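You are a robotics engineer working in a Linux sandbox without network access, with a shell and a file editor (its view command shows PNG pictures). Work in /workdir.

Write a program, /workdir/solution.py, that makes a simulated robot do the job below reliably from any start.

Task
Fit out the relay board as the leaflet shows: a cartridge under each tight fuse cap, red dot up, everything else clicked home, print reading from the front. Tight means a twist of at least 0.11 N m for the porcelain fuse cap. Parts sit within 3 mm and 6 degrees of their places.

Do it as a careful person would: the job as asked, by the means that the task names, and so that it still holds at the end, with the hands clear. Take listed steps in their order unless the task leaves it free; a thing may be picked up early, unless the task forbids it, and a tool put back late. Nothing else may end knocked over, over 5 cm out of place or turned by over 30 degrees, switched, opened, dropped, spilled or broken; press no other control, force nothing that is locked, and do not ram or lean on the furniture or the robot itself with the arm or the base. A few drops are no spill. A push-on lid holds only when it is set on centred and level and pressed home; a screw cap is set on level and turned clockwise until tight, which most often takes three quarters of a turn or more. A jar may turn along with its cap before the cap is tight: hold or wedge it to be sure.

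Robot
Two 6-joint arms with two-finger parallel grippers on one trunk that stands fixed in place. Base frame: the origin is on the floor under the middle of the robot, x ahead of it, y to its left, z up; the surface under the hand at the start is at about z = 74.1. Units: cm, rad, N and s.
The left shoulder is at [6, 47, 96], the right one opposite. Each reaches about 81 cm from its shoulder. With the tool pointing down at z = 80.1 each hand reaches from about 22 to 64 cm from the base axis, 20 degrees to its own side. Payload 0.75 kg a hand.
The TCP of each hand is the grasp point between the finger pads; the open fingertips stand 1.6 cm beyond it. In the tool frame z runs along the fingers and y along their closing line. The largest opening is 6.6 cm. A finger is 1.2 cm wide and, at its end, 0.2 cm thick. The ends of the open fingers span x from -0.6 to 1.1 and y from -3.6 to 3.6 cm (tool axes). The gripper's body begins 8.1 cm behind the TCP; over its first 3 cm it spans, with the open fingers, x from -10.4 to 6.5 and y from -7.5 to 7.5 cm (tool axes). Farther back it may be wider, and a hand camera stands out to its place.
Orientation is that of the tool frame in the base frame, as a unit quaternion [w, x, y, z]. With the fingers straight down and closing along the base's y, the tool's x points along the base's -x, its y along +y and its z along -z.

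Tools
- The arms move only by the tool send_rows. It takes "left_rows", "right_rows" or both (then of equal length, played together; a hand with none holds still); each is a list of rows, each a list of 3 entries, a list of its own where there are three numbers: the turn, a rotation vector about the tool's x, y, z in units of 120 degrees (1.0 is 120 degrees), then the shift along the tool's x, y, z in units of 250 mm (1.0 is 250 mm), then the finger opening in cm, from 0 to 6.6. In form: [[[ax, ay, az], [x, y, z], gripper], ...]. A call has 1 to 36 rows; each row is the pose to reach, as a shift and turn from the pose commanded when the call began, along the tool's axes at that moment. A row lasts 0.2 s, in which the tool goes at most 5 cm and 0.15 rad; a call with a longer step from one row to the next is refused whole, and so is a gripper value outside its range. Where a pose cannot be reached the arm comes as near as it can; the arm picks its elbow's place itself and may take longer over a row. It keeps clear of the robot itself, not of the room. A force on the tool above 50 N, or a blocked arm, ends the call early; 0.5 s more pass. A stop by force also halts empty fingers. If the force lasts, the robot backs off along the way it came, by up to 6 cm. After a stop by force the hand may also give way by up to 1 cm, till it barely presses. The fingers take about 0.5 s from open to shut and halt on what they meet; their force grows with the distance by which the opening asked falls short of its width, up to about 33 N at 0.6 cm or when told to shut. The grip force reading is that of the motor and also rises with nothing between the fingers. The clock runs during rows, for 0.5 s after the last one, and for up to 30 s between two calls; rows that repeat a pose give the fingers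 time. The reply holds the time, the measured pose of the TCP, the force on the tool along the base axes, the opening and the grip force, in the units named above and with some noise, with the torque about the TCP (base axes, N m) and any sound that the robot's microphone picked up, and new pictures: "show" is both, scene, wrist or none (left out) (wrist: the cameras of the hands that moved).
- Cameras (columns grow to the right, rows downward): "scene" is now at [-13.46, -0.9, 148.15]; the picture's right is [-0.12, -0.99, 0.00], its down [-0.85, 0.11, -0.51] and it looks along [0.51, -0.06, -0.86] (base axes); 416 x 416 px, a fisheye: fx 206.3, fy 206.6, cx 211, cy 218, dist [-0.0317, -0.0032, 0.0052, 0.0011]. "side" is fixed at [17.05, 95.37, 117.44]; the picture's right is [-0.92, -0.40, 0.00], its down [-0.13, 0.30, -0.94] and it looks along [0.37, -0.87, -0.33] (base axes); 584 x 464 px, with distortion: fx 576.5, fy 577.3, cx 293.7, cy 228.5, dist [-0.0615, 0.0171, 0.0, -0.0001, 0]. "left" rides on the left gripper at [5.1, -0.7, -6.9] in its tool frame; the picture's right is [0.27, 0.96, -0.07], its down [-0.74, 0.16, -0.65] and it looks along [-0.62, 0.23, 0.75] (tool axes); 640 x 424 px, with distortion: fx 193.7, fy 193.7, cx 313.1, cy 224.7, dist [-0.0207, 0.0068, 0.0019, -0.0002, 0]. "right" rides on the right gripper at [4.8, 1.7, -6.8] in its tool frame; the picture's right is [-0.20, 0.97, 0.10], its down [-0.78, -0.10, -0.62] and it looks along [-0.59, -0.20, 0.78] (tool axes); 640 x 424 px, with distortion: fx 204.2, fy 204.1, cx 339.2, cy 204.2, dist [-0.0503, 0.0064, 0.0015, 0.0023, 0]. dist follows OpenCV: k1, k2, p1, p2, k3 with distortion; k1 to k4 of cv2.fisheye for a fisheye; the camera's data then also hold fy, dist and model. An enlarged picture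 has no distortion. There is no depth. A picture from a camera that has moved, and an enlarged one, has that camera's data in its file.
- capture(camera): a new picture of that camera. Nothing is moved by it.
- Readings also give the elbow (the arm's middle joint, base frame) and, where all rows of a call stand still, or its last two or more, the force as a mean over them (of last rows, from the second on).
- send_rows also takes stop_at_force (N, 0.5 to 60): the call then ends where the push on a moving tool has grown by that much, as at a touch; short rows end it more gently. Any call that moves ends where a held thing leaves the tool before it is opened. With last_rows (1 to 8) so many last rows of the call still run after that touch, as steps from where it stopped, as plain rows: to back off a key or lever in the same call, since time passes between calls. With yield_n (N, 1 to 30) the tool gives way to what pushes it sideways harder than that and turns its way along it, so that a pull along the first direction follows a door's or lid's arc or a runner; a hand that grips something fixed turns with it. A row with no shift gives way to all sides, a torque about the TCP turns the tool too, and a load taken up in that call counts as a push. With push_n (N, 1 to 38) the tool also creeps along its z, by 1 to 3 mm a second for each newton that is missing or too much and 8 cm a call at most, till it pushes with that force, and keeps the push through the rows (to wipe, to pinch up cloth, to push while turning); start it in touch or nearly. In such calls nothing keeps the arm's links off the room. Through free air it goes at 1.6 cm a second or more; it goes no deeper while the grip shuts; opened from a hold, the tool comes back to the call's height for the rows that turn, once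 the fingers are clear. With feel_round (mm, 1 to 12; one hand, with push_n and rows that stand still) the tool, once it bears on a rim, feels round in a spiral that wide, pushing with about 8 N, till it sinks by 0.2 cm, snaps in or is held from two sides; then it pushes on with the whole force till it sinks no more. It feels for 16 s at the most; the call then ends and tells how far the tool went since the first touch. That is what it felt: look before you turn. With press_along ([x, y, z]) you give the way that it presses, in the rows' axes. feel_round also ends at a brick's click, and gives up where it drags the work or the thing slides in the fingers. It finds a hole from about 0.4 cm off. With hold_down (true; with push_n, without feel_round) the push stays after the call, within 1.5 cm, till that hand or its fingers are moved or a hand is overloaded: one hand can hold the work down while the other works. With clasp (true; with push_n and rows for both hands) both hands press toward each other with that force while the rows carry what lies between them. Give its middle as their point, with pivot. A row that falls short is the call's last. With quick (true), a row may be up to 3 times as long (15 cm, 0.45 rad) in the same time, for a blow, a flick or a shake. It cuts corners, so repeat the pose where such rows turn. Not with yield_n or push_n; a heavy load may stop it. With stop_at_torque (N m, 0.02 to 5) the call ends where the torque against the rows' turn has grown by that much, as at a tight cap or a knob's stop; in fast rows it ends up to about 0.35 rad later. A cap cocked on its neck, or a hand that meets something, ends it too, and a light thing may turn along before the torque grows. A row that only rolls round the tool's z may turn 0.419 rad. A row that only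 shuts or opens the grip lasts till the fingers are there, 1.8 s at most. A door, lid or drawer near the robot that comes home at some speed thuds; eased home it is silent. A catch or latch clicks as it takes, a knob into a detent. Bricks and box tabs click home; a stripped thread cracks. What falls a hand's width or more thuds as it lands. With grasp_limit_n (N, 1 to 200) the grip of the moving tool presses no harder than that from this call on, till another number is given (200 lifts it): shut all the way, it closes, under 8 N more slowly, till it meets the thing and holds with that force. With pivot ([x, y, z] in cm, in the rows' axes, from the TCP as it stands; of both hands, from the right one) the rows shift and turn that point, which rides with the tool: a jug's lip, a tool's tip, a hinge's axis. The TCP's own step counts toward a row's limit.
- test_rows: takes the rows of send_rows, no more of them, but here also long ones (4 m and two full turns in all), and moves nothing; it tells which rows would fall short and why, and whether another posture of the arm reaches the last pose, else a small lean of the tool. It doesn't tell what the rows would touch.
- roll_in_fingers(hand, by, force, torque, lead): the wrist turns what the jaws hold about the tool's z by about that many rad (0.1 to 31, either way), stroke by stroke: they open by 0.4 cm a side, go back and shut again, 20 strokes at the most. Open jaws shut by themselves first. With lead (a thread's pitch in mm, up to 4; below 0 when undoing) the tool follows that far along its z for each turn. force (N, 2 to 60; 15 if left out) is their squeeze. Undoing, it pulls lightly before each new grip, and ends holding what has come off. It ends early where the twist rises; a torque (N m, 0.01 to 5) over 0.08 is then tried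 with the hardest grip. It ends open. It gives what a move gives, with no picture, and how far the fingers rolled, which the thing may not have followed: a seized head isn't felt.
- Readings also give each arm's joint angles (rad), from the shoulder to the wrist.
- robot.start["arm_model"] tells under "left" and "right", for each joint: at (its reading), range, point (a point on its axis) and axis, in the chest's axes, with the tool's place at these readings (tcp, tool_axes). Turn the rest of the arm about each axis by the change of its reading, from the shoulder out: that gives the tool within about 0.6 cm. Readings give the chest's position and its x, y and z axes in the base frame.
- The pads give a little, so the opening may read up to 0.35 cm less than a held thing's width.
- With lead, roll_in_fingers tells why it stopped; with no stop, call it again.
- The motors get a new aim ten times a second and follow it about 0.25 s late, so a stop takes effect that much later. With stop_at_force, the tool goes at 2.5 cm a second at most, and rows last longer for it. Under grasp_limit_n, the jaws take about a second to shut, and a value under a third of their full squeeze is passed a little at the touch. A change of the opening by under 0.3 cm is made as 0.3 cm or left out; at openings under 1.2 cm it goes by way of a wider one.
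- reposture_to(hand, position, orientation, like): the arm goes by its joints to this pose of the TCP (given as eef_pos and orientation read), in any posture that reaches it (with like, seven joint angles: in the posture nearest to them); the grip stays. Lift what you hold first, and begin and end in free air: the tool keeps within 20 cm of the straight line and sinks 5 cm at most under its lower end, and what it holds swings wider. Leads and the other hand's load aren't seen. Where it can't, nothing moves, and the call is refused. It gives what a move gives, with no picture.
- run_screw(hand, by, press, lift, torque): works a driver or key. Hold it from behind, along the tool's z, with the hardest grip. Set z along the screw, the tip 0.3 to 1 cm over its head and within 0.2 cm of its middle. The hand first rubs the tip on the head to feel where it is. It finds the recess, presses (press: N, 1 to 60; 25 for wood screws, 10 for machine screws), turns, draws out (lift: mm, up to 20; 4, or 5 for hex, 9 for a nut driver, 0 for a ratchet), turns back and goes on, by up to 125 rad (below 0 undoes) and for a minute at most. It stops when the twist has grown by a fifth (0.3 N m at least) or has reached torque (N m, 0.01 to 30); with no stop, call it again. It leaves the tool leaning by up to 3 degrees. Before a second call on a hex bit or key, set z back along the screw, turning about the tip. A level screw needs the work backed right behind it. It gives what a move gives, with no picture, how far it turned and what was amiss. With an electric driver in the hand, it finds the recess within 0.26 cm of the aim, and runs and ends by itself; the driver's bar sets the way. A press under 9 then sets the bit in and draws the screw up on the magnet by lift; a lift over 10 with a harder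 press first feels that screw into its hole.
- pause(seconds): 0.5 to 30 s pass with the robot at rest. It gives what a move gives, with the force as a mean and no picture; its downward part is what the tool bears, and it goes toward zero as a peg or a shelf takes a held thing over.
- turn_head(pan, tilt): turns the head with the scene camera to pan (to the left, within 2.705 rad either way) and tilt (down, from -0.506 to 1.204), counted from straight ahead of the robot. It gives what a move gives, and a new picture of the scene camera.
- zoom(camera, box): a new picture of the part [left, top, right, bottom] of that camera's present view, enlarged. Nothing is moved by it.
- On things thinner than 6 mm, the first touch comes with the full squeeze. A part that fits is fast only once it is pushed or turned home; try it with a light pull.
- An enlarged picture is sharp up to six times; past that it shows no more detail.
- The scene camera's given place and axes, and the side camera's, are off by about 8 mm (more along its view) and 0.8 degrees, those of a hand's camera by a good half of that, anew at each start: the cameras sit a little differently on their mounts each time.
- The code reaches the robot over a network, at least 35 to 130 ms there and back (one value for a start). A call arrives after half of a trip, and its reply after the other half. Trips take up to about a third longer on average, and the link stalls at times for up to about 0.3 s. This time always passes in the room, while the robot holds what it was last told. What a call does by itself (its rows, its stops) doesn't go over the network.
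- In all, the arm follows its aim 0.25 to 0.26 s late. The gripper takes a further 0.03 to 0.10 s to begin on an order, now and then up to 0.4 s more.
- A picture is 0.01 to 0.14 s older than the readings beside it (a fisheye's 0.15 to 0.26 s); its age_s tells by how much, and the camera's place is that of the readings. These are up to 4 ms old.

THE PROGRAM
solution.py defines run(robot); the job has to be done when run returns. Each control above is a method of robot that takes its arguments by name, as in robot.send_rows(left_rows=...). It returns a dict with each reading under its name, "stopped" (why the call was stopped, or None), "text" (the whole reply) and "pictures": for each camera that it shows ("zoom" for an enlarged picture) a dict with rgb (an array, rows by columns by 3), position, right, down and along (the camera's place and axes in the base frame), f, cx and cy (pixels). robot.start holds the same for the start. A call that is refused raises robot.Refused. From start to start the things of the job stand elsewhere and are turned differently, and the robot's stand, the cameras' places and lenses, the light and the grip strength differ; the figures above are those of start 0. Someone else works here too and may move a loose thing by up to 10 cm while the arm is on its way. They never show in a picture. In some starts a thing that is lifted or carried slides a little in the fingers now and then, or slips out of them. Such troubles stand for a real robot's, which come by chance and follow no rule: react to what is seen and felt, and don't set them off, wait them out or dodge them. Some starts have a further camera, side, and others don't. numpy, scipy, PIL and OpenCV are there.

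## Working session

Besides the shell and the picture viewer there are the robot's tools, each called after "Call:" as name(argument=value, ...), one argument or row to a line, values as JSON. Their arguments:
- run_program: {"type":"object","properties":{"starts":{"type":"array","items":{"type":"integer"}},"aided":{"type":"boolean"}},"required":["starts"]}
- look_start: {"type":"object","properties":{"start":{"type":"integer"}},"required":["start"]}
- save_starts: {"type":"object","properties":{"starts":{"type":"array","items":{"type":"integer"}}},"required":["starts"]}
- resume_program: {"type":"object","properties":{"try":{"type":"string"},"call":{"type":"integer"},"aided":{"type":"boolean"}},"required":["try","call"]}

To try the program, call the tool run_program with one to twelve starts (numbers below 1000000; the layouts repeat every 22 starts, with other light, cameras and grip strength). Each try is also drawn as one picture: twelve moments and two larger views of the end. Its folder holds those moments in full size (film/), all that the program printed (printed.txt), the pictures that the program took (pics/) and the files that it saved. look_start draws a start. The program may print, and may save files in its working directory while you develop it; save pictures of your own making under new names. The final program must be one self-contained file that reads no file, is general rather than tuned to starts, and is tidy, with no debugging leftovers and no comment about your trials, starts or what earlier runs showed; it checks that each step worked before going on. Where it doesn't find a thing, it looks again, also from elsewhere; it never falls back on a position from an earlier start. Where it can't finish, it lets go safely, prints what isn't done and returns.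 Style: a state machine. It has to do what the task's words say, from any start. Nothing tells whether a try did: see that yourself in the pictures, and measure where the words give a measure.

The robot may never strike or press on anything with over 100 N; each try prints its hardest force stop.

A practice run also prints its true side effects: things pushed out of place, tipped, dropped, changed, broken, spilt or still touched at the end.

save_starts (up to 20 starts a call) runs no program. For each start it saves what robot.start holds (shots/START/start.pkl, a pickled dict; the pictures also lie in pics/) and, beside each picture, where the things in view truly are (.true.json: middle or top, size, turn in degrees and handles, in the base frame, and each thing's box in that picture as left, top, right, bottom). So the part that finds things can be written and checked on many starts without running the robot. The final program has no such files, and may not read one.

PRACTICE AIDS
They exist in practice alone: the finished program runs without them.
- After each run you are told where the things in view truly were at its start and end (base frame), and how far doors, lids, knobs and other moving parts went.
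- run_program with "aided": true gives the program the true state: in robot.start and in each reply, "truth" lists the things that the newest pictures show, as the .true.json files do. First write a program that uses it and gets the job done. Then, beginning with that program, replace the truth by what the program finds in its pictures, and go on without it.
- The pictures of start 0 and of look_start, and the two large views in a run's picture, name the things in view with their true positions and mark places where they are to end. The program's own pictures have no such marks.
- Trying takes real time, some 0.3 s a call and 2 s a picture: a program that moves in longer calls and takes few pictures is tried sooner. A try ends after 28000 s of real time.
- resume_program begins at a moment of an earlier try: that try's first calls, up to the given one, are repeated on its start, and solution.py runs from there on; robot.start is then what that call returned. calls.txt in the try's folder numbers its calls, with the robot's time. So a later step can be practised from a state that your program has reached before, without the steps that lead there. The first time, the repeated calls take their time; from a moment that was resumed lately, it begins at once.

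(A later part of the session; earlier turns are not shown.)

View /workdir/start0/pics/000_side.png

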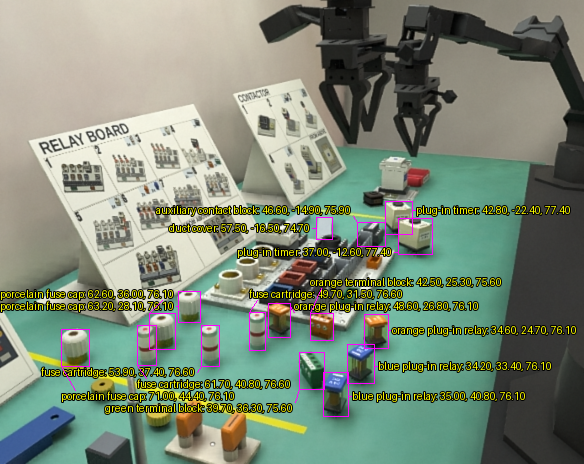

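```bash
cd /workdir && cat dev/bundle.py && cat tmp/b5.py && python -c "
import pickle,numpy as np
np.set_printoptions(precision=2,suppress=True,linewidth=170)
from scipy.spatial.transform import Rotation as R
for run in ('006','007'):
  for e in pickle.load(open(f'runs/{run}_start0/log.pkl','rb')):
    h=e['h'];r=e['r'];q=r[h+'_orientation'];Rm=R.from_quat([*q[1:],q[0]]).as_matrix()
    print(h,e['cp'],np.array(r[h+'_eef_pos'])-e['cp'],R.from_matrix(Rm@e['cR'].T).as_rotvec()*57.3,np.array(r[h+'_wrist_force']),np.array(r[h+'_torque']))
print(r['text'])
st=pickle.load(open('shots/0/start.pkl','rb'));print(st['arm_model'])
"
```

```text
import sys;sys.path.insert(0,'/workdir/dev')
from lib import *
S=module('d');from S import *
tun=Tun(S)
EX=dict(board='board_shape()',ca='cartridge_shape()',cap='cap_shape()',B='relay_shape(BLUE)',O='relay_shape(ORANGE)',T='timer_shape()',aux='contact_block_shape()',gT='terminal_shape(4,GREEN)',oT='terminal_shape(3,ORANGE)',duct='cover_shape()')
V={v.name:v for run in ('006_start0','007_start0') for g in groups(run,S) for v in g}
def rel(names,n): return inv(V[n].given)@V[names[-1]].given
def shapes(): return {k:tun.make(e) for k,e in EX.items()}
def objT(o): return np.eye(4) if o[0]=='board' else pose((o[1][0],o[1][1],-tun.v[0]),(0,0,o[1][2]))
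def fingermask(v):
    if not hasattr(v,'fm'):
        d=(cv2.blur(v.rgb.max(2),(3,3))<62).astype(np.uint8)
        v.fm=cv2.dilate(cv2.morphologyEx(d,cv2.MORPH_OPEN,np.ones((41,41))),np.ones((21,21)))*('side' not in v.name)
    return v.fm
def bundle(cams,objs,sched,free,fixed=()):
    Js={k:tun.jac(EX[k]) for k in free};idx=sorted({i for J in Js.values() for i in J}-set(fixed));col={i:k for k,i in enumerate(idx)}
    n0=len(idx);n1=n0+3*len(objs);N=n1+6*len(cams)
    for reach,width in sched:
        sh=shapes();H=np.zeros((N,N));b=np.zeros(N);st={}
        for ci,(names,T) in enumerate(cams):
            for n in names:
                v=V[n];Tv=rel(names,n)@T;v.camera=inv(Tv)
                vis=[oi for oi,o in enumerate(objs) if (len(o)<3 or o[2](n)) and (o[0]=='board' or ((Tv@objT(o))[2,3]>3 and v.inside(v.project((Tv@objT(o))[:3,3]),-150)))]
                for oi in vis:
                    o=objs[oi];To=Tv@objT(o)
                    if o[0]!='board' and v.focal/To[2,3]<22: continue
                    To=objT(o);oth=[(sh[objs[j][0]],objT(objs[j])) for j in vis if j!=oi and (objs[j][0]!='board' or v.focal>2500)]
                    ol=Outline(v,sh[o[0]],To,oth,step=5)
                    if len(ol.points)<10: continue
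                    k=1 if v.focal>250 else 0.4
                    c=ol.search(To,max(2,int(reach*k)));m=c.misses(To);sl=c.slopes(To);wd=max(width*k,0.5)
                    px=v.pixels(apply(To,ol.points)).astype(int);ok=fingermask(v)[px[:,1],px[:,0]]==0
                    w=ok*(abs(m)<100)/(1+(m/wd)**2)**(1 if width>1 else 2)*(1 if o[0]=='board' else 2)
                    st.setdefault(o[0],[]).append(abs(m[ok])<1)
                    O=objT(o);pull=sl[:,:3]@O[:3,:3].T;Pb=apply(O,ol.points)
                    cols=list(range(n1+6*ci,n1+6*ci+6));J=[pull,np.cross(Pb,pull)]
                    if o[0]!='board':
                        cols+=list(range(n0+3*oi,n0+3*oi+3));J+=[pull[:,:2],sl[:,5:]]
                        if 0 in col: cols.append(col[0]);J.append(-pull[:,2:])
                    e=sh[o[0]].edges[ol.edge]
                    for i,d in Js.get(o[0],{}).items():
                        if i in col: cols.append(col[i]);J.append(((d[e[:,0]]*(1-ol.share)+d[e[:,1]]*ol.share)*sl[:,:3]).sum(1)[:,None])
                    J=np.hstack(J);H[np.ix_(cols,cols)]+=(J.T*w)@J;b[cols]+=(J.T*w)@np.where(w>0,m,0)
        d=np.linalg.solve(H+np.diag(np.r_[np.full(n0,4000.),np.full(N-n0,100.)]),b)
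        tun.v[idx]+=d[:n0]*1.2
        for oi,o in enumerate(objs):
            if o[0]!='board': o[1][:]+=d[n0+3*oi:n0+3*oi+3]*1.2
        for ci in range(len(cams)): cams[ci]=(cams[ci][0],cams[ci][1]@from_vector(d[n1+6*ci:n1+6*ci+6]*1.2))
        print(reach,'%.3f'%(abs(d[:n0]).max() if n0 else 0),{k:round(float(np.concatenate(x).mean()),2) for k,x in st.items()},flush=True)
def show(cams,objs,names,cols=3,k=1):
    sh=shapes();ims=[]
    for n in names:
        for ns,T in cams:
            if n in ns: V[n].camera=inv(rel(ns,n)@T);ims.append(overlay(S,V[n],[(sh[o[0]],objT(o)) for o in objs if len(o)<3 or o[2](n)],k))
    mont(ims,cols)
def flat(cams,n,T,w,h,res=0.0125):
    "rectified picture of the xy plane of T (board frame), with a cm grid"
    for ns,C in cams:
        if n in ns:
            X,Y=np.meshgrid(np.arange(-w/2,w/2,res),np.arange(h/2,-h/2,-res))
            im=sample(V[n].rgb,V[n].project(apply(rel(ns,n)@C@T,np.stack([X,Y,0*X],-1)))).clip(0,255).astype(np.uint8)
            for x in np.arange(-int(w/2),w/2,.5):
                for y in np.arange(-int(h/2),h/2,.5):
                    cv2.drawMarker(im,(round((x+w/2)/res),round((h/2-y)/res)),(255,0,255),cv2.MARKER_CROSS,13 if x==y==0 else 6 if x%1==0 and y%1==0 else 2)
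            cv2.putText(im,n,(2,12),0,0.45,(255,255,0),1)
            return im
import sys;sys.path.insert(0,'dev')
from bundle import *
cams=pickle.load(open('tmp/bposes3.pkl','rb'))
truth=[('ca',49.7,31.5,0),('ca',53.9,37.4,0),('ca',61.7,40.8,0),('cap',63.2,28.1,0),('cap',58,39,0),('cap',71,44.4,0),('B',34.2,33.4,161),('O',34.6,24.7,131),('O',48.6,26.8,-108),('B',35,40.8,3),('T',37,-12.6,-120),('T',42.8,-22.4,-146),('aux',46.6,-14.9,-91),('gT',39.7,36.3,134),('oT',42.5,25.3,172),('duct',57.5,-16.5,-71),('cap',62.6,36,0)]
B=pose((52.1,7.2,75.3),(0,0,-89.2*DEG));sh=shapes()
objs=[('board',None)]
for k,x,y,a in truth:
    P=inv(B)@pose((x,y,74.1),(0,0,a*DEG));objs.append((k,np.r_[P[:2,3],yaw_of(P)]))
have={c[0][0] for c in cams}
for g in groups('006_start0',S):
    if len(g)<2 or g[0].name in have or '017' in g[0].name: continue
    v=V[g[0].name];v.camera=inv(B)@v.given;pts=[];fd=[]
    for o in objs[1:-1]:
        P=objT(o);m=apply(P,sh[o[0]].middle)
        if v.inside(v.pixels(m),10) and norm(m-v.camera[:3,3])<28:
            sc,Q=locate(v,sh[o[0]],P,3.5,[0])[0]
            if sc>0.55: pts.append(m);fd.append(v.pixels(apply(Q,sh[o[0]].middle)))
    c=Clues(v,np.repeat(pts,2,0),np.tile(np.eye(2),(len(pts),1)),np.reshape(fd,(-1,1)))
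    E=adjust([c],np.eye(4),np.eye(4),spread(.7,4,v.camera),np.geomspace(30,.7,14))
    print(v.name,len(pts),abs(c.misses(E)).round(1))
    cams.append(([u.name for u in g],inv(v.camera)@E))
pickle.dump((cams,objs),open('tmp/all0.pkl','wb'))
def full(objs): return [o+((lambda n:n<'007/010' and n>'007'),) if i==17 else o+((lambda n:'006/04'<n<'007'),) if i==5 else o for i,o in enumerate(objs)]
parts=[k for k in EX if k!='board']
bundle(cams,full(objs),[(16,6)]*2,[],[])
bundle(cams,full(objs),[(12,4)]*4+[(8,2)]*4+[(5,1)]*4,parts,[0])
tun.save();pickle.dump((cams,objs),open('tmp/all1.pkl','wb'))
show(cams,full(objs),['007/%03d_zoom'%i for i in (6,8,9)]+['006/%03d_zoom'%i for i in (58,63,67,80,84,93)])
right [ 28. -58. 106.] [-0.33  0.18 -0.49] [ 1.44  0.15 -0.07] [-1.5  0.  -2.4] [-0.04 -0.07  0.  ]
left [50. 18. 92.] [-0.03  0.11  0.17] [ 0.23  0.23 -0.11] [-2.7  1.9 -0.5] [0.02 0.14 0.02]
left [47.  7. 92.] [-0.08 -0.15 -0.02] [ 0.34 -0.11 -0.34] [-5.2  5.6 -1.2] [-0.07 -0.04 -0.05]
left [62. 16. 90.] [0.05 0.06 0.05] [0.33 0.19 0.41] [-3.2  1.   0.3] [ 0.11  0.05 -0.04]
left [61.  8. 92.] [ 0.01 -0.05  0.02] [0.35 0.13 0.14] [-0.9  0.8  0.3] [0.05 0.09 0.  ]
left [46. 10. 88.] [ 0.19  0.01 -1.24] [0.81 0.81 0.16] [ 4.8 -4.8 -1. ] [-0.05 -0.05  0.  ]
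left [50. 14. 92.] [-0.16  0.04 -1.1 ] [1.12 1.13 0.27] [-1.   0.9 -2.2] [-0.04 -0.13 -0.03]
left [56. 14. 92.] [ 0.01  0.17 -1.29] [0.85 1.1  0.42] [ 4.1 -3.9 -1.3] [0.03 0.08 0.04]
left [57. 34. 86.] [-0.16  0.08  0.09] [0.   0.23 0.46] [-4.8  1.3 -0.8] [ 0.02 -0.08  0.  ]
left [41. 30. 85.] [ 0.01  0.   -0.37] [ 0.34  0.8  -0.  ] [ 3.3 -1.3 -1.3] [ 0.02  0.05 -0.03]
left [38. 33. 84.] [ 0.12 -0.15 -0.27] [ 0.41  0.57 -0.65] [ 2.8 -0.7 -0.1] [ 0.09  0.05 -0.05]
left [47. 27. 86.] [-0.02 -0.12  0.11] [ 0.18  0.07 -0.09] [-2.   0.6  0.1] [ 0.06 -0.03  0.  ]
left [62. 36. 85.] [-0.05 -0.1   0.16] [-0.16  0.06  0.07] [-4.7  1.  -0.6] [-0.06 -0.06  0.  ]
left [44. 28. 84.] [ 0.14 -0.11 -0.38] [ 0.27  0.77 -0.19] [ 3.5 -0.6 -1.5] [0.04 0.11 0.04]
left [36. 34. 84.] [ 0.14 -0.24 -0.04] [ 0.   -0.11  0.11] [ 3.2 -1.4 -1.8] [-0.01 -0.09 -0.01]
left [38. 30. 84.] [-0.12  0.05  0.12] [0.1  0.04 0.21] [-1.7  1.3 -0.5] [-0.05 -0.03  0.01]
left [ 30.  35. 100.] [-0.04 -0.02 -0.52] [ 0.46  0.46 -0.  ] [ 0.3  0.4 -1.9] [-0.02 -0.1   0.02]
left [ 28.  62. 106.] [-0.14 -0.28 -0.39] [-0.81 -0.06  0.07] [-1.5 -0.6 -1.4] [ 0.   -0.05  0.02]
right [ 35. -25. 100.] [-0.33 -0.31 -0.02] [ 0.57  0.34 -0.23] [-2.4 -1.7 -0.5] [-0.02  0.07  0.  ]
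right [ 36. -16.  89.] [0.22 0.26 0.72] [ 0.94 -0.51 -0.07] [-0.1  1.   1.5] [-0.05  0.07 -0.05]
right [ 48. -15.  88.] [-0.11 -0.18  0.19] [ 0.46 -0.11 -0.23] [-4.3 -3.6 -1. ] [ 0.03 -0.07 -0.03]
right [ 58. -18.  86.] [-0.36  0.01  0.26] [ 0.48  0.75 -0.1 ] [-4.1 -2.5  1. ] [-0.05  0.07 -0.02]
right [ 57. -22.  86.] [-0.19  0.08  0.12] [ 0.52  0.38 -0.26] [-6.2 -1.5  0. ] [-0.03 -0.1  -0.01]
right [ 45. -12.  89.] [-0.24 -0.14 -1.09] [-0.24  1.38  0.  ] [ 0.  -0.5 -1.5] [ 0.06 -0.07  0.03]
right [ 42. -17.  89.] [-0.15  0.2  -0.64] [-0.23  0.92 -0.34] [3.7 4.2 0.5] [-0.06  0.08 -0.01]
right [50. -7. 92.] [-0.06 -0.23  0.24] [0.22 0.4  0.05] [-3.9 -3.8 -0.4] [0.05 0.   0.06]
right [42. -2. 90.] [ 3.82 -2.59  1.14] [-18.71   0.    84.82] [-1.  -1.6  0.1] [ 0.06 -0.08  0.06]
left [30. 20. 92.] [ 0.17 -0.13  0.39] [-0.23 -0.69 -0.23] [ 0.5 -0.9  2.3] [ 0.1   0.05 -0.06]
left [30. 20. 92.] [ 0.2  -0.02  0.17] [ 0.04 -0.48  0.3 ] [-0.5  0.   0.3] [ 0.01 -0.04 -0.01]
left [30. 20. 92.] [ 0.2  -0.02  0.17] [ 0.04 -0.48 -0.1 ] [ 0.3 -0.8  1.1] [0.   0.04 0.04]
right [ 28. -30. 100.] [0.14 0.04 0.06] [ 0.46  0.11 -0.11] [1.7 1.7 1. ] [ 0.01 -0.05  0.04]
left [27.  8. 88.] [0.2  0.26 0.03] [ 0.23 -0.57 -0.11] [-1.9  3.1  0. ] [-0.08  0.    0.04]
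left [27.  8. 88.] [0.2  0.21 0.01] [ 0.46 -0.46 -0.11] [-2.   3.5 -0.4] [-0.08  0.   -0.02]
left [27.  8. 88.] [0.19 0.21 0.01] [ 0.46 -0.46 -0.11] [-0.8  1.5  0.5] [0.06 0.   0.01]
left [27.  8. 88.] [0.17 0.2  0.02] [ 0.46 -0.34 -0.11] [-1.5  3.2  0.3] [ 0.   -0.03 -0.04]
left [27.  8. 96.] [ 0.08  0.28 -1.26] [ 1.6   0.11 -0.  ] [ 0.9 -0.8 -1.8] [-0.05 -0.03 -0.02]
right [ 27. -30.  88.] [0.08 0.14 0.46] [ 0.92 -0.46 -0.11] [1.1 0.1 1.9] [-0.05  0.04  0.07]
right [ 27. -30.  88.] [0.04 0.22 0.42] [ 1.03 -0.46 -0.23] [ 0.2 -0.4  1.5] [-0.03  0.1  -0.01]
right [ 27. -30.  88.] [0.06 0.19 0.42] [ 1.03 -0.34 -0.11] [0.6 0.5 0.8] [-0.02  0.05  0.01]
right [ 27. -30.  88.] [0.05 0.21 0.42] [ 0.92 -0.46 -0.23] [1.3 1.2 0.5] [-0.01  0.03  0.01]
right [ 27. -30.  96.] [-0.33 -0.13 -0.47] [ 0.34  0.46 -0.11] [ 0.   0.5 -2.1] [ 0.05 -0.04  0.  ]
right [ 28. -58. 106.] [-0.48  0.2  -0.73] [1.58 0.24 0.04] [-2.2  0.2 -1.4] [-0.05 -0.02 -0.02]
left [40. 15. 88.] [ 0.12 -0.18  0.4 ] [-0.02 -0.39  0.11] [0.1 0.4 0.9] [0.04 0.04 0.03]
left [56. 16. 88.] [ 0.13  0.11 -0.06] [0.4  0.19 0.26] [-3.3  3.1 -0.1] [-0.05 -0.06  0.01]
left [56.  8. 91.] [ 0.02  0.14 -0.14] [0.4  0.06 0.27] [-4.6  3.2 -0.3] [-0.04 -0.12 -0.03]
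left [56. 22. 88.] [ 0.28  0.05 -0.64] [0.23 0.58 0.21] [ 3.  -0.9 -0.4] [ 0.07 -0.1   0.05]
left [45. 18. 87.] [ 0.12  0.19 -0.81] [ 0.62  0.73 -0.01] [ 3.8 -2.6 -1. ] [0.  0.1 0. ]
left [ 30.  35. 100.] [ 0.25 -0.28 -0.04] [-0.34 -0.23 -0.57] [ 2.  -0.5  0.3] [-0.07 -0.05  0.01]
left [ 28.  62. 106.] [-0.44 -0.24 -0.35] [-0.73 -0.4   0.18] [-2.1 -0.6 -0.8] [ 0.04 -0.03  0.04]
right [ 35. -25. 100.] [-0.22 -0.41  0.04] [ 0.57  0.34 -0.11] [-2.  -1.6 -2.3] [ 0.03 -0.06 -0.04]
right [50. -5. 88.] [-0.22 -0.07  0.27] [0.34 0.41 0.04] [-4.9 -5.7 -1.2] [ 0.09 -0.02 -0.01]
right [56. -5. 91.] [-0.41 -0.16 -1.62] [-0.51  1.54  0.02] [ 3.   2.3 -0.4] [-0.1   0.03  0.01]
right [50. -8. 88.] [-0.1   0.05 -1.18] [-0.07  1.06 -0.08] [ 4.3  4.3 -1.2] [ 0.03 -0.07 -0.01]
right [38. -0. 88.] [-0.16 -0.04  0.27] [ 0.41 -0.04  0.31] [-1.9 -4.8  0. ] [ 0.07 -0.03  0.05]
clock: 65.7
left_eef_pos: [27.56, 61.77, 105.65]
left_orientation: [0.002, -0.217, 0.976, -0.007]
left_wrist_force: [-2.0, -1.8, -1.7]
left_mean force: [-1.83, -1.13, -1.44]
left_torque: [0.08, -0.04, -0.01]
left_grip_width: 6.59
left_finger_force: 0.0
left_joint angles: [-0.611, -0.321, 0.0, 1.916, 0.014, 1.548, -0.175]
left_elbow: [2.91, 44.79, 126.32]
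right_eef_pos: [37.84, -0.04, 88.27]
right_orientation: [0.174, -0.002, 0.985, 0.004]
right_wrist_force: [-1.9, -4.8, 0.0]
right_mean force: [-2.76, -4.82, -0.32]
right_torque: [0.07, -0.03, 0.05]
right_grip_width: 6.59
right_finger_force: 0.1
right_joint angles: [1.08, 0.712, 0.0, 1.122, -0.332, 1.152, 1.187]
right_elbow: [17.4, -25.79, 114.8]
right joints allow a turn about the tool's z of: [1.745, -4.189]
chest position: [-0.0, -0.01, 96.01]
chest axes: [[1.0, 0.0, 0.0], [0.0, 1.0, 0.0], [0.0, 0.0, 1.0]]
head pan, tilt: [-0.126, 1.033]
{'left': {'at': [0.52046, 0.01065, 0.0, 1.5701, 0.00209, 1.5776, 0.51609], 'range': [[-3.05433, 3.05433], [-1.81514, 1.22173], [0.0, 0.0], [0.03491, 3.10669], [-3.05433, 3.05433], [-1.8326, 2.19911], [-3.05433, 3.05433]], 'point': [[6.0, 47.0, -4.81], [6.0, 47.0, 0.0], [6.0, 47.0, 0.0], [11.44, 43.88, 29.93], [28.8, 33.94, 29.73], [37.47, 28.96, 29.63], [37.31, 29.03, 19.16]], 'axis': [[0.0, 0.0, -1.0], [0.4972, 0.8676, 0.0], [0.0, 0.0, 0.0], [0.4972, 0.8676, 0.0], [-0.8676, 0.4972, 0.01], [0.4972, 0.8676, -0.0021], [0.0156, -0.0066, 0.9999]], 'slides': [False, False, False, False, False, False, False], 'tcp': [37.17, 29.1, 9.66], 'tool_axes': [[-0.9999, 0.0034, 0.0149], [0.0035, 1.0, 0.0065], [-0.0148, 0.0066, -0.9999]]}, 'right': {'at': [1.00042, 0.7477, 0.0, 0.67771, 0.00157, 1.73608, 0.99484], 'range': [[-3.05433, 3.05433], [-1.81514, 1.22173], [0.0, 0.0], [0.03491, 3.10669], [-3.05433, 3.05433], [-1.8326, 2.19911], [-3.05433, 3.05433]], 'point': [[6.0, -47.0, -4.8], [6.0, -47.0, 0.0], [6.0, -47.0, 0.0], [19.37, -26.16, 17.95], [30.06, -9.5, 20.85], [35.4, -1.17, 22.3], [35.27, -1.34, 11.83]], 'axis': [[0.0, 0.0, 1.0], [-0.8417, 0.5399, 0.0], [0.0, 0.0, 0.0], [-0.8417, 0.5399, 0.0], [0.5342, 0.8328, 0.145], [-0.8418, 0.5397, 0.0016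], [-0.012, -0.0158, -0.9998]], 'slides': [False, False, False, False, False, False, False], 'tcp': [35.17, -1.49, 2.33], 'tool_axes': [[-0.9999, -0.0049, 0.0113], [-0.0051, 0.9999, -0.0157], [-0.0112, -0.0158, -0.9998]]}}
```

```bash
cd /workdir && cat > tmp/k1.py <<'EOF'
import sys;sys.path.insert(0,'dev')
from lib import *
S=module('d');from S import *
from scipy.optimize import least_squares
def tp(r,h): q=r[h+'_orientation'];return pose(r[h+'_eef_pos'],Rotation.from_quat([*q[1:],q[0]]).as_rotvec())
def frames(q,side,P=(5.955,30,30,20)):
    # q: 6 natural angles
    T=shift(6,47*side,96)@turn(z=q[0]);F=[(T,2)]
    T=T@turn(y=q[1]);F.append((T,1))
    T=T@shift(P[0],0,P[1])@turn(y=q[2]);F.append((T,1))
    T=T@shift(P[2],0,0)@turn(x=q[3]);F.append((T,0))
    T=T@turn(y=q[4]);F.append((T,1))
    T=T@turn(x=q[5]);F.append((T,0))
    return F,T@shift(P[3],0,0)@turn(y=np.pi/2)@turn(z=0)
st=pickle.load(open('shots/0/start.pkl','rb'))
for h in ('left','right'):
    print(st[h+'_joint angles'],st[h+'_elbow'],tp(st,h))
print({k:v for k,v in st['pictures']['left'].items() if k!='rgb'})
EOF
python tmp/k1.py
```

```text
[0.52, 0.01, 0.0, 1.571, 0.002, 1.578, 0.517] [11.39, 43.89, 125.9] [[ -1.     0.    -0.02  37.16]
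 [  0.     1.     0.01  29.1 ]
 [  0.02   0.01  -1.   105.66]
 [  0.     0.     0.     1.  ]]
[1.0, 0.747, 0.0, 0.677, 0.002, 1.737, 0.995] [19.38, -26.2, 114.0] [[-1.   -0.01 -0.01 35.15]
 [-0.01  1.   -0.02 -1.48]
 [ 0.01 -0.02 -1.   98.34]
 [ 0.    0.    0.    1.  ]]
{'position': array([ 32.14,  28.17, 112.59]), 'right': array([-0.26,  0.96,  0.08]), 'down': array([0.75, 0.15, 0.64]), 'along': array([ 0.6 ,  0.23, -0.76]), 'f': 193.7, 'cx': 313.1, 'cy': 224.7, 'fy': 193.7, 'dist': array([-0.02,  0.01,  0.  , -0.  ,  0.  ]), 'model': 'radial', 'age_s': 0.023}
```

```bash
cd /workdir && cat > tmp/k1.py <<'EOF'
import sys;sys.path.insert(0,'dev')
from lib import *
S=module('d');from S import *
from scipy.optimize import least_squares
np.set_printoptions(precision=2,suppress=True,linewidth=200)
def tp(r,h): q=r[h+'_orientation'];return pose(r[h+'_eef_pos'],Rotation.from_quat([*q[1:],q[0]]).as_rotvec())
def frames(a,side):
    T=shift(6,47*side,96);F=[]
    for ai,ax,off in zip(a,(2,1,1,2,1,2),((0,0,0),(5.955,0,30),(0,0,0),(0,0,30),(0,0,0),(0,0,20))):
        T=T@pose(turn=np.eye(3)[ax]*ai);F.append((T[:3,3].copy(),T[:3,ax].copy()));T=T@shift(*off)
    return F,T
def jac(a,side):
    F,T=frames(a,side);return np.array([np.r_[np.cross(ax,T[:3,3]-p),ax] for p,ax in F]).T
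def nat(r,h):
    sg=-1 if h=='left' else 1;return np.array(r[h+'_joint angles'])[[0,1,3,4,5,6]]*[sg,1,1,sg,1,sg]
def ik(T,a,side):
    a=a.copy()
    for _ in range(20):
        C=frames(a,side)[1];e=np.r_[T[:3,3]-C[:3,3],Rotation.from_matrix(T[:3,:3]@C[:3,:3].T).as_rotvec()];a+=np.linalg.solve(jac(a,side),e)
    return a
if __name__=='__main__':
  D=[]
  for run in ('006','007'):
    for e in pickle.load(open(f'runs/{run}_start0/log.pkl','rb')):
        h=e['h'];r=e['r'];side=1 if h=='left' else -1;a=nat(r,h);T=tp(r,h);C=np.eye(4);C[:3,:3]=e['cR'];C[:3,3]=e['cp']
        if norm(C[:3,3]-T[:3,3])>3: continue
        F=np.array(r.get(h+'_mean force',r[h+'_wrist_force']))
        tau=jac(a,side).T@np.r_[F/100,r[h+'_torque']];d=(a-ik(C,a,side));D.append((side,d,tau))
        print(h[0],to_vector(inv(frames(a,side)[1])@T)*[1,1,1,57,57,57],d/DEG,tau)
  for side in (1,-1):
    d=np.array([x[1] for x in D if x[0]==side]);t=np.array([x[2] for x in D if x[0]==side])
    for j in range(6):
        p=np.polyfit(d[:,j],t[:,j],1);print(side,j,p,np.std(t[:,j]-np.polyval(p,d[:,j])),np.std(t[:,j]))
EOF
python tmp/k1.py
```

```text
r [-0.02 -0.01 -0.05 -0.01 -0.03 -0.04] [-0.94 -0.2   1.21  1.2  -0.19 -0.84] [-0.16  0.37  0.91 -0.15  0.18 -0.  ]
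l [ 0.   -0.06 -0.04  0.13 -0.11 -0.01] [ 0.1   0.08 -0.39  0.11  0.79  0.21] [-0.09  0.59  1.19 -0.11  0.87 -0.02]
l [-0.03  0.   -0.06  0.04 -0.1  -0.09] [-0.28  0.55 -0.91  0.29  0.61  0.17] [-0.21  0.7   1.38 -0.09  1.3   0.05]
l [ 0.03  0.02 -0.   -0.    0.03 -0.05] [-0.05  0.6  -1.31  0.33  1.05 -0.37] [0.14 0.01 0.5  0.12 0.6  0.07]
l [-0.07 -0.03 -0.06  0.08 -0.15 -0.12] [-0.12  0.62 -1.2   0.46  1.04 -0.22] [-0.01  0.2   0.77 -0.02  0.81 -0.  ]
l [ 0.04 -0.01 -0.01  0.07 -0.03  0.03] [ 0.08  2.08 -1.42  0.11  0.45 -0.13] [ 0.06 -0.28 -1.63  0.02 -1.45 -0.  ]
l [ 0.02  0.01 -0.07  0.02  0.03 -0.11] [-0.14  1.36 -0.27  0.17  0.48 -0.31] [-0.18  0.97  0.71 -0.01  0.12  0.03]
l [ 0.03 -0.   -0.08 -0.08 -0.06 -0.15] [ 0.07  1.51 -0.33  0.17  0.32 -0.2 ] [-0.18  0.26 -1.05  0.01 -0.98 -0.02]
l [ 0.01  0.05 -0.07 -0.06  0.02 -0.08] [ 0.09 -0.24  0.41  0.    0.09 -0.29] [ 0.09  0.36  1.25  0.07  0.85 -0.  ]
l [-0.04 -0.02  0.01  0.01 -0.11 -0.08] [ 0.01  0.89 -0.58 -0.    0.46  0.09] [-0.15  0.05 -1.   -0.03 -0.62  0.03]
l [-0.04 -0.02 -0.05 -0.03  0.    0.06] [-0.15  1.04 -0.8   0.17  0.47  0.32] [-0.08 -0.03 -1.07  0.07 -0.59  0.05]
l [-0.03 -0.01 -0.08  0.03 -0.08 -0.12] [-0.22  0.1  -0.26  0.31  0.25 -0.21] [-0.13  0.25  0.95  0.08  0.55  0.01]
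l [ 0.01  0.07 -0.04 -0.09 -0.1  -0.06] [-0.11 -0.06 -0.14 -0.2   0.35 -0.07] [ 0.08  0.55  1.4   0.02  0.93 -0.  ]
l [ 0.02  0.03 -0.05 -0.03  0.01 -0.12] [ 0.09  1.09 -0.95 -0.79  0.49  1.12] [-0.17  0.24 -0.86 -0.02 -0.47 -0.02]
l [-0.01 -0.03 -0.04  0.09 -0.1  -0.02] [-0.29  0.43 -0.43  0.11  0.03 -0.46] [-0.06  0.11 -0.88  0.   -0.65  0.01]
l [-0.01  0.04  0.02 -0.18 -0.11 -0.03] [-0.05 -0.32  0.18 -0.03  0.1  -0.14] [ 0.28  0.19  0.89 -0.04  0.46 -0.02]
l [-0.01  0.02 -0.02  0.01 -0.1   0.02] [-0.25  0.65  0.45  0.17 -0.39 -0.31] [ 0.15  0.41  0.43  0.12 -0.12 -0.02]
l [-0.02 -0.   -0.01  0.01 -0.02 -0.19] [ 0.21 -0.27  1.   -0.69 -0.31  0.34] [ 0.11  0.18  0.7   0.05  0.27 -0.02]
r [ 0.01 -0.   -0.03  0.02  0.01  0.09] [-0.46 -0.84  1.14  0.69 -0.39 -0.46] [0.03 0.13 0.98 0.04 0.66 0.  ]
r [ 0.    0.01  0.   -0.03 -0.06 -0.01] [-0.12 -0.63 -0.54  0.32  0.11 -0.25] [-0.08 -0.5  -0.47 -0.04 -0.04  0.03]
r [-0.01 -0.01  0.01 -0.04 -0.03  0.1 ] [-0.18 -0.8   1.07  0.29 -0.59 -0.12] [-0.16  0.48  1.27 -0.06  0.82  0.03]
r [-0.    0.03 -0.02 -0.03 -0.1  -0.08] [-0.1  -0.53  0.39  0.92  0.61 -0.21] [-0.28  0.59  1.45 -0.04  1.08  0.01]
r [ 0.01 -0.01 -0.07  0.02 -0.04  0.11] [-0.   -0.26  0.48  0.6  -0.04 -0.03] [ 0.35  0.34  1.4  -0.15  1.04 -0.03]
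r [ 0.    0.   -0.08  0.02 -0.11  0.01] [-0.19  1.05  0.41  0.69 -0.18 -0.38] [ 0.12  0.98  0.7   0.02  0.07 -0.03]
r [-0.05 -0.04 -0.02 -0.02 -0.09 -0.01] [ 0.07  1.01 -0.35  0.4   0.1   0.28] [ 0.06  0.18 -1.26  0.04 -0.95  0.01]
r [ 0.02  0.04  0.01 -0.12 -0.05  0.01] [-0.24 -0.64  0.58  0.61 -0.1  -0.46] [-0.27  0.42  1.27  0.09  0.91 -0.03]
l [ 0.   -0.02 -0.02  0.01 -0.01 -0.  ] [-0.11 -0.33 -0.34  0.4   0.05 -0.05] [-0.03 -0.44 -0.52  0.07 -0.04  0.06]
l [-0.01  0.05 -0.04 -0.07 -0.05 -0.12] [-0.05 -0.04 -0.22  0.4   0.05 -0.41] [-0.08 -0.21 -0.08  0.    0.03  0.01]
l [-0.01  0.05 -0.04 -0.07 -0.06 -0.12] [-0.05 -0.04 -0.22  0.4   0.05 -0.01] [ 0.04 -0.09 -0.27 -0.04 -0.11 -0.04]
r [-0.02 -0.03 -0.03  0.1   0.02  0.  ] [-0.39  0.07 -0.12  0.52 -0.21 -0.39] [ 0.13 -0.23 -0.97  0.03 -0.52 -0.04]
l [-0.05 -0.01 -0.06  0.03 -0.13 -0.02] [ 0.11 -0.24  0.47  0.57 -0.21 -0.01] [ 0.15  0.1   0.98 -0.01  0.6  -0.04]
l [ 0.01 -0.02 -0.03  0.06 -0.03 -0.07] [ 0.11 -0.01  0.07  0.69  0.19 -0.01] [-0.    0.33  1.24 -0.03  0.68  0.02]
l [-0.01 -0.01 -0.03  0.01 -0.12 -0.02] [ 0.11 -0.01  0.07  0.57  0.19 -0.01] [ 0.09  0.18  0.71  0.05  0.46 -0.01]
l [ 0.01 -0.02 -0.04  0.01 -0.01 -0.02] [ 0.11 -0.01  0.07  0.57  0.19 -0.01] [0.05 0.07 0.71 0.08 0.46 0.04]
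l [-0.01  0.02 -0.05 -0.06 -0.08 -0.03] [-0.01  1.2   0.76  0.57 -0.51 -0.12] [ 0.16  0.72  0.14  0.09 -0.29  0.02]
r [ 0.02 -0.02 -0.03 -0.   -0.05  0.17] [-0.2  -0.8  -0.13  0.57  0.04 -0.6 ] [-0.04 -0.29 -0.37 -0.12 -0.02 -0.07]
r [-0.01 -0.   -0.03 -0.11  0.02  0.14] [ 0.03 -0.8  -0.01  0.52 -0.14 -0.2 ] [ 0.01 -0.28 -0.4   0.05 -0.01  0.01]
r [ 0.01  0.01 -0.03  0.13 -0.05 -0.04] [-0.32 -0.8  -0.01  0.92 -0.14 -0.72] [ 0.01 -0.27 -0.56  0.01 -0.16 -0.01]
r [-0.02 -0.01 -0.03 -0.    0.02  0.14] [ 0.03 -0.8  -0.01  0.52 -0.14 -0.2 ] [-0.02 -0.34 -0.48 -0.01 -0.09 -0.01]
r [-0.03 -0.01 -0.02  0.03 -0.09  0.15] [-0.2  -0.2   1.18  0.69 -0.79 -0.49] [ 0.1   0.5   0.42  0.08 -0.13 -0.  ]
r [ 0.02 -0.03 -0.    0.03  0.01  0.18] [-1.11 -0.31  1.67  1.32 -0.42 -1.36] [-0.21  0.11  0.8  -0.21  0.36  0.02]
l [-0.01 -0.03 -0.06  0.02 -0.1   0.02] [-0.11 -0.05 -0.6   0.2   0.54 -0.2 ] [ 0.04 -0.51 -0.37  0.05 -0.01 -0.01]
l [-0.03  0.07 -0.04  0.08 -0.05 -0.07] [-0.05  0.44 -0.68  0.46  0.73 -0.37] [ 0.25  0.37  1.29 -0.01  0.78 -0.02]
l [ 0.02  0.07 -0.   -0.    0.05 -0.06] [-0.08  0.03  0.11  0.55  0.03 -0.48] [-0.11  0.27  1.24  0.08  0.86  0.06]
l [-0.03  0.03 -0.06 -0.08 -0.1  -0.03] [ 0.12  1.39 -1.22  0.16  0.52 -0.26] [ 0.34 -0.04 -0.76  0.09 -0.69 -0.01]
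l [ 0.04 -0.01 -0.01 -0.01  0.02 -0.12] [ 0.19  1.27 -0.55  0.16  0.25  0.2 ] [ 0.13  0.17 -1.14 -0.12 -0.8  -0.02]
l [-0.   -0.02 -0.03  0.1  -0.12  0.04] [-0.13  0.54 -0.35 -0.17 -0.39  0.44] [ 0.13 -0.08 -0.7   0.05 -0.48 -0.01]
l [ 0.02 -0.   -0.03  0.03  0.01 -0.07] [ 0.72 -0.84  1.46 -0.8  -0.54  0.63] [ 0.22 -0.04  0.62  0.16  0.36 -0.04]
r [-0.02 -0.03 -0.03  0.11 -0.05  0.07] [-0.69 -0.84  1.03  0.8  -0.28 -0.8 ] [-0.07  0.66  1.27 -0.03  0.45  0.04]
r [ 0.02 -0.05  0.06  0.03  0.02 -0.07] [-0.04 -0.68  0.6   0.56  0.05 -0.08] [-0.36  0.81  1.52  0.05  1.19  0.03]
r [ 0.03 -0.02  0.02  0.01 -0.05  0.1 ] [-0.03  0.81  1.09  0.67 -0.3  -0.33] [-0.15  0.84  0.11 -0.11 -0.2  -0.03]
r [-0.05  0.01 -0.08 -0.05 -0.15  0.01] [-0.06  1.35 -0.08  0.51 -0.28 -0.19] [-0.29 -0.1  -1.43  0.04 -1.27 -0.01]
r [-0.01 -0.01 -0.05 -0.05 -0.05  0.08] [ 0.04 -0.67  0.79  0.17 -0.51 -0.22] [-0.19  0.54  1.5   0.13  1.01 -0.02]
1 0 [16.51  0.03] 0.13381454240598667 0.14410613792264185
1 1 [4.41 0.14] 0.3143016093578946 0.31843814099115386
1 2 [32.72  0.36] 0.8299747799190619 0.9103733221632341
1 3 [-0.95  0.03] 0.06441833825396719 0.0647129233990879
1 4 [14.    0.06] 0.6507779945382567 0.658100828802868
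1 5 [-1.42  0.  ] 0.029271683340567373 0.030423271582576898
-1 0 [ 3.8  -0.05] 0.1680514006165277 0.1693224132867756
-1 1 [8.34 0.27] 0.4171006053969825 0.42909884539712106
-1 2 [63.92 -0.19] 0.6914764622673932 0.9614366906578469
-1 3 [-10.25   0.1 ] 0.07277883703592017 0.08751241700415473
-1 4 [11.73  0.25] 0.649640477527481 0.6522633151335693
-1 5 [ 0.01 -0.  ] 0.02718731016266214 0.02718739924316573
```

```bash
cd /workdir && cat > tmp/k2.py <<'EOF'
import sys;sys.path.insert(0,'dev');sys.path.insert(0,'tmp')
from k1 import *
cams,objs=pickle.load(open('tmp/all1.pkl','rb'))
V={v.name:v for run in ('006_start0','007_start0') for g in groups(run,S) for v in g}
st=pickle.load(open('shots/0/start.pkl','rb'))
M0={h:inv(tp(st,h))@camera_pose(st['pictures'][h]) for h in ('left','right')}
logs=[(run,e) for run in ('006','007') for e in pickle.load(open(f'runs/{run}_start0/log.pkl','rb'))]
D=[]
for names,T in cams:
    if 'side' in names[0] or 'scene' in names[0]: continue
    v=V[names[0]];true=inv(inv(v.given)@V[names[-1]].given@T)
    c=[(norm((tp(e['r'],e['h'])@M0[e['h']])[:3,3]-v.given[:3,3]),i) for i,(run,e) in enumerate(logs) if run==names[0][:3]]
    d,i=min(c)
    if d>0.1: continue
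    e=logs[i][1];h=e['h'];side=1 if h=='left' else -1
    D.append((names[0],h,side,ik(v.given@inv(M0[h]),nat(e['r'],h),side),true))
print(len(D),[t['size'][0]/14.25 for t in truth0(0) if 'duct' in t['name']])
HE={'left':[5.28,-0.51,-7.15],'right':[4.48,1.82,-6.66]}
def grav(a,side):
    F,T=frames(a,side);m=[(0.8,(F[1][0]+F[2][0])/2+0,1),(0.8,(F[2][0]+F[4][0])/2,3),(0.9,apply(T,(0,0,-12)),5)]
    return np.array([sum(mm*0.098*np.cross(c-p,(0,0,-1))@ax for mm,c,k in m if k>=j) for j,(p,ax) in enumerate(F)])
def res(x,flex,pr=False):
    B=pose(x[:3],(0,0,x[3]));s=x[4];out=[]
    for n,h,side,a,true in D:
        o=x[5:11] if side>0 else x[11:17];M=M0[h].copy();M[:3,3]=HE[h];M=M@pose(turn=x[23:26] if side>0 else x[26:29])
        C=frames(a+o+flex*x[17:23]*grav(a,side),side)[1]@M
        t=true.copy();t[:3,3]*=s;t=B@t
        e=np.r_[t[:3,3]-C[:3,3],Rotation.from_matrix(t[:3,:3]@C[:3,:3].T).as_rotvec()/DEG];out.append(e/[.1,.1,.1,.3,.3,.3])
        if pr: print(n,h[0],e,(ik(t@inv(M),a,side)-a)/DEG,grav(a,side)[[1,2,3,4]])
    return np.r_[np.concatenate(out),x[5:17]/(3*DEG),x[17:23]/(5*DEG),x[23:29]/(.4*DEG),(x[2]-75.3)/.1]
for flex in (0,1):
    r=least_squares(res,np.r_[52.1,7.2,75.3,-89.2*DEG,1,np.zeros(24)],args=(flex,),loss='soft_l1');x=r.x
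    print(flex,r.cost,x[:5],x[5:11]/DEG,x[11:17]/DEG,x[17:23]/DEG,x[23:]/DEG)
res(x,1,True)
EOF
python tmp/k2.py
```

```text
31 [1.0035087719298246]
0 20.303675316028347 [52.24  6.28 75.3  -1.57  1.01] [ 0.19 -0.02 -0.18 -2.83 -1.23 -0.32] [-0.09  0.33 -0.34 -2.68  2.54  2.22] [-0.  0. -0. -0. -0. -0.] [-0.07  0.07 -0.02 -0.24  0.53 -0.  ]
1 20.131188521659446 [52.26  6.27 75.29 -1.57  1.01] [ 0.19 -0.02  0.01 -2.83 -1.2  -0.32] [-0.12  0.27 -0.04 -2.68  2.54  2.19] [-0.    0.01 -0.08  0.01  0.03 -0.  ] [-0.07  0.07 -0.01 -0.24  0.53  0.  ]
006/002_left l [ 0.   -0.02 -0.   -0.02  0.02  0.03] [ 0.18  0.07 -0.35 -2.87 -1.17 -0.36] [ 8.52  3.78 -0.   -0.  ]
006/007_left l [-0.01 -0.02  0.04 -0.02 -0.01  0.09] [ 0.18  0.03 -0.35 -2.84 -1.15 -0.43] [ 9.46  3.81 -0.   -0.  ]
006/013_left l [-0.02  0.01 -0.01  0.01  0.07  0.09] [ 0.2   0.03 -0.26 -2.83 -1.16 -0.41] [ 9.7   4.05 -0.04  0.23]
006/022_left l [ 0.03 -0.04  0.04  0.07  0.01  0.06] [ 0.18  0.18 -0.64 -2.79 -0.95 -0.41] [ 9.    3.73  0.   -0.01]
006/026_left l [ 0.03  0.01  0.01  0.01 -0.04  0.05] [ 0.21  0.08 -0.38 -2.8  -1.18 -0.35] [ 9.03  3.79 -0.   -0.02]
006/031_left l [ 0.01 -0.01  0.03  0.08 -0.03  0.  ] [ 0.18  0.06 -0.39 -2.75 -1.1  -0.33] [ 8.91  3.96 -0.18  0.2 ]
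006/100_right r [-0.06 -0.05 -0.02  0.02 -0.07 -0.1 ] [-0.11  0.2  -0.07 -2.71  2.35  2.32] [ 7.53  3.53 -0.01 -0.01]
006/105_right r [-0.    0.03 -0.05 -0.15  0.    0.08] [-0.08  0.43 -0.43 -2.76  2.62  2.13] [8.86 3.97 0.21 0.17]
006/109_right r [-0.5  -0.42 -0.05  0.12  0.35 -0.1 ] [-0.07 -5.87 12.   -1.84 -3.06  4.43] [ 9.77  3.71  0.2  -0.02]
007/041_left l [-0.03 -0.03 -0.01  0.09 -0.06 -0.01] [ 0.1   0.06 -0.3  -2.69 -1.13 -0.46] [ 6.78  3.48 -0.16  0.12]
007/045_left l [-0.03  0.   -0.01  0.02 -0.04  0.  ] [ 0.17 -0.02 -0.18 -2.77 -1.27 -0.38] [ 8.53  3.87 -0.07  0.28]
007/049_left l [-0.    0.02  0.02  0.05 -0.01  0.06] [ 0.2  -0.   -0.28 -2.73 -1.17 -0.42] [9.08 4.08 0.08 0.33]
007/054_left l [-0.    0.02 -0.02  0.01 -0.01  0.05] [ 0.21  0.03 -0.24 -2.82 -1.25 -0.34] [8.68 3.76 0.2  0.09]
007/058_left l [ 0.02  0.05  0.01 -0.04  0.02 -0.03] [ 0.27 -0.01 -0.24 -2.9  -1.16 -0.19] [7.48 3.46 0.14 0.06]
007/067_right r [ 0.03 -0.03  0.01  0.03  0.09  0.11] [-0.18  0.4  -0.48 -2.57  2.61  1.98] [9.51 3.93 0.13 0.12]
007/071_right r [ 0.01  0.02  0.02 -0.   -0.04 -0.02] [-0.11  0.35 -0.45 -2.74  2.58  2.24] [ 9.43  4.09 -0.08  0.32]
007/076_right r [ 0.04 -0.01  0.02  0.   -0.   -0.  ] [-0.15  0.38 -0.48 -2.69  2.63  2.18] [ 9.04  3.84 -0.18  0.13]
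007/081_right r [ 0.07  0.11 -0.22 -0.25 -0.23 -0.1 ] [-0.05  0.82 -0.81 -3.03  2.72  2.41] [8.76 3.81 0.2  0.09]
006/035_left l [ 0.01 -0.02 -0.08 -0.05  0.    0.02] [ 0.18  0.11 -0.27 -2.88 -1.29 -0.33] [ 8.56  3.64  0.   -0.  ]
006/041_left l [ 0.04  0.01  0.   -0.1   0.03 -0.03] [ 0.27  0.05 -0.31 -2.96 -1.16 -0.13] [ 6.18  3.05  0.   -0.01]
006/046_left l [ 0.01  0.02  0.01 -0.08  0.05 -0.06] [ 0.26 -0.01 -0.22 -2.95 -1.15 -0.11] [ 5.51  2.84  0.   -0.01]
006/052_left l [ 0.03  0.03 -0.05 -0.11  0.04 -0.06] [ 0.27  0.09 -0.28 -2.99 -1.21 -0.1 ] [7.11 3.37 0.1  0.03]
006/056_left l [-0.01 -0.04 -0.07  0.01  0.03  0.04] [ 0.15  0.09 -0.24 -2.82 -1.28 -0.39] [8.93 3.77 0.04 0.11]
006/061_left l [-0.04  0.02  0.03 -0.07 -0.03 -0.06] [ 0.2  -0.11 -0.1  -2.92 -1.28 -0.2 ] [ 6.07  3.01 -0.09  0.16]
006/065_left l [-0.02 -0.01  0.04 -0.06 -0.05 -0.1 ] [ 0.17 -0.09 -0.17 -2.88 -1.21 -0.21] [5.06 2.78 0.   0.  ]
006/069_left l [ 0.01 -0.02  0.03 -0.07  0.11 -0.05] [ 0.22  0.03 -0.32 -3.   -1.1  -0.11] [ 5.82  2.85 -0.13 -0.08]
006/078_right r [ 0.01 -0.1  -0.07  0.09  0.04  0.12] [-0.25  0.25 -0.06 -2.63  2.22  2.01] [6.09 3.44 0.17 0.11]
006/083_right r [ 0.02  0.05  0.03 -0.07 -0.08 -0.04] [-0.07  0.39 -0.52 -2.79  2.65  2.31] [ 8.52  3.71 -0.    0.  ]
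006/087_right r [ 0.    0.    0.08  0.09 -0.06  0.1 ] [-0.13  0.24 -0.34 -2.61  2.51  2.06] [9.1  3.87 0.05 0.16]
006/091_right r [-0.03  0.08  0.15 -0.14 -0.21 -0.1 ] [ 0.02  0.14 -0.31 -2.9   2.46  2.48] [ 8.94  3.75 -0.23  0.05]
006/096_right r [ 0.01  0.03 -0.    0.01  0.04  0.02] [-0.11  0.4  -0.47 -2.65  2.62  2.17] [ 8.53  3.68 -0.01 -0.02]
```

```bash
cd /workdir
cat dev/base0.py > solution.py && cat >> solution.py <<'EOF'
def run(robot):
    L=Arm(robot,'left');R=Arm(robot,'right')
    def rep(A,p,Rm):
        q=Rot.from_matrix(Rm).as_quat();r=robot.reposture_to(hand=A.h,position=list(p),orientation=[q[3],*q[:3]]);A.upd(r);A.cp=np.array(p,float);A.cR=Rm;return r
    r=rep(R,[30,-30,100],tool(0));print(r['text'][-600:])
    r=rep(L,[50,18,92],tool(-30,10))
    P=np.array([50,18,90.]);L.go(P)
    for ax in (2,0,1):
        for d in list(np.arange(0,1.5,.15))+list(np.arange(1.5,-1.5,-.15))+list(np.arange(-1.5,0.1,.15)):
            L.go(P+np.eye(3)[ax]*d)
    for k in range(4): L.go(P,hold=4)
    rng=np.random.default_rng(0)
    for k in range(30):
        L.go(P+rng.normal(size=3)*[3,3,1.5],tool(-30+rng.normal()*15,10+rng.normal()*8));
    pickle.dump(LOG,open('log.pkl','wb'))
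    print(robot.test_rows(left_rows=[[[0,0,0],[0,0,0],6.6],[[0,0,0],[-2,0,0],6.6]]))
EOF
```

```text
(no output)
```

Call:
run_program(
  starts=[0],
)

```text
start 0: the program ran to its end; ended at 142 s after 161 calls; force stops 0; side effects: none; picture: runs/008_start0/film.png
truly, at the start (base frame, cm): fuse cartridge middle [49.7, 31.5, 76.6], turned -73.0 degrees; fuse cartridge middle [53.9, 37.4, 76.6], turned -49.0 degrees; fuse cartridge middle [61.7, 40.8, 76.6], turned -74.0 degrees; porcelain fuse cap middle [63.2, 28.1, 76.1], turned -111.0 degrees; porcelain fuse cap middle [62.6, 36.0, 76.1], turned -44.0 degrees; porcelain fuse cap middle [71.0, 44.4, 76.1], turned 8.0 degrees; blue plug-in relay middle [34.2, 33.4, 76.1], turned 161.0 degrees; orange plug-in relay middle [34.6, 24.7, 76.1], turned 131.0 degrees; orange plug-in relay middle [48.6, 26.8, 76.1], turned -108.0 degrees; blue plug-in relay middle [35.0, 40.8, 76.1], turned 3.0 degrees; plug-in timer middle [37.0, -12.6, 77.4], turned -120.0 degrees; plug-in timer middle [42.8, -22.4, 77.4], turned -146.0 degrees; auxiliary contact block middle [46.6, -14.9, 75.9], turned -91.0 degrees; green terminal block middle [39.7, 36.3, 75.6], turned 134.0 degrees; orange terminal block middle [42.5, 25.3, 75.6], turned 172.0 degrees; duct cover middle [57.5, -16.5, 74.7], turned -71.0 degrees
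truly, at the end (base frame, cm): fuse cartridge middle [49.7, 31.5, 76.6], turned -73.0 degrees; fuse cartridge middle [53.9, 37.4, 76.6], turned -49.0 degrees; fuse cartridge middle [61.7, 40.8, 76.6], turned -74.0 degrees; porcelain fuse cap middle [63.2, 28.1, 76.1], turned -111.0 degrees; porcelain fuse cap middle [62.6, 36.0, 76.1], turned -44.0 degrees; porcelain fuse cap middle [71.0, 44.4, 76.1], turned 8.0 degrees; blue plug-in relay middle [34.2, 33.4, 76.1], turned 161.0 degrees; orange plug-in relay middle [34.6, 24.7, 76.1], turned 131.0 degrees; orange plug-in relay middle [48.6, 26.8, 76.1], turned -108.0 degrees; blue plug-in relay middle [35.0, 40.8, 76.1], turned 3.0 degrees; plug-in timer middle [37.0, -12.6, 77.4], turned -120.0 degrees; plug-in timer middle [42.8, -22.4, 77.4], turned -146.0 degrees; auxiliary contact block middle [46.6, -14.9, 75.9], turned -91.0 degrees; green terminal block middle [39.7, 36.3, 75.6], turned 134.0 degrees; orange terminal block middle [42.5, 25.3, 75.6], turned 172.0 degrees; duct cover middle [57.5, -16.5, 74.7], turned -71.0 degrees
.01, -0.01, -0.04]
left_grip_width: 6.6
left_finger_force: 0.0
left_joint angles: [0.52, 0.01, 0.0, 1.571, 0.002, 1.578, 0.517]
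left_elbow: [11.39, 43.89, 125.9]
right_eef_pos: [29.94, -29.84, 99.45]
right_orientation: [-0.011, -0.002, 1.0, -0.005]
right_wrist_force: [2.8, 1.0, 0.1]
right_torque: [-0.01, 0.06, 0.0]
right_grip_width: 6.6
right_finger_force: 0.1
right_joint angles: [0.618, -0.169, 0.0, 1.983, 0.003, 1.353, 0.613]
right_elbow: [6.71, -46.49, 126.59]
chest position: [-0.0, -0.01, 96.01]
chest axes: [[1.0, 0.0, 0.0], [0.0, 1.0, 0.0], [0.0, 0.0, 1.0]]
head pan, tilt: [-0.126, 1.033]
{'stopped': None, 'text': 'left hand would fall short: row 2 (row 2: the arm is stretched; short by 39.8 cm and 0.0 rad; no clear posture reaches the last pose from here)', 'left hand would fall short': 'row 2 (row 2: the arm is stretched; short by 39.8 cm and 0.0 rad; no clear posture reaches the last pose from here)', 'pictures': {}}
```

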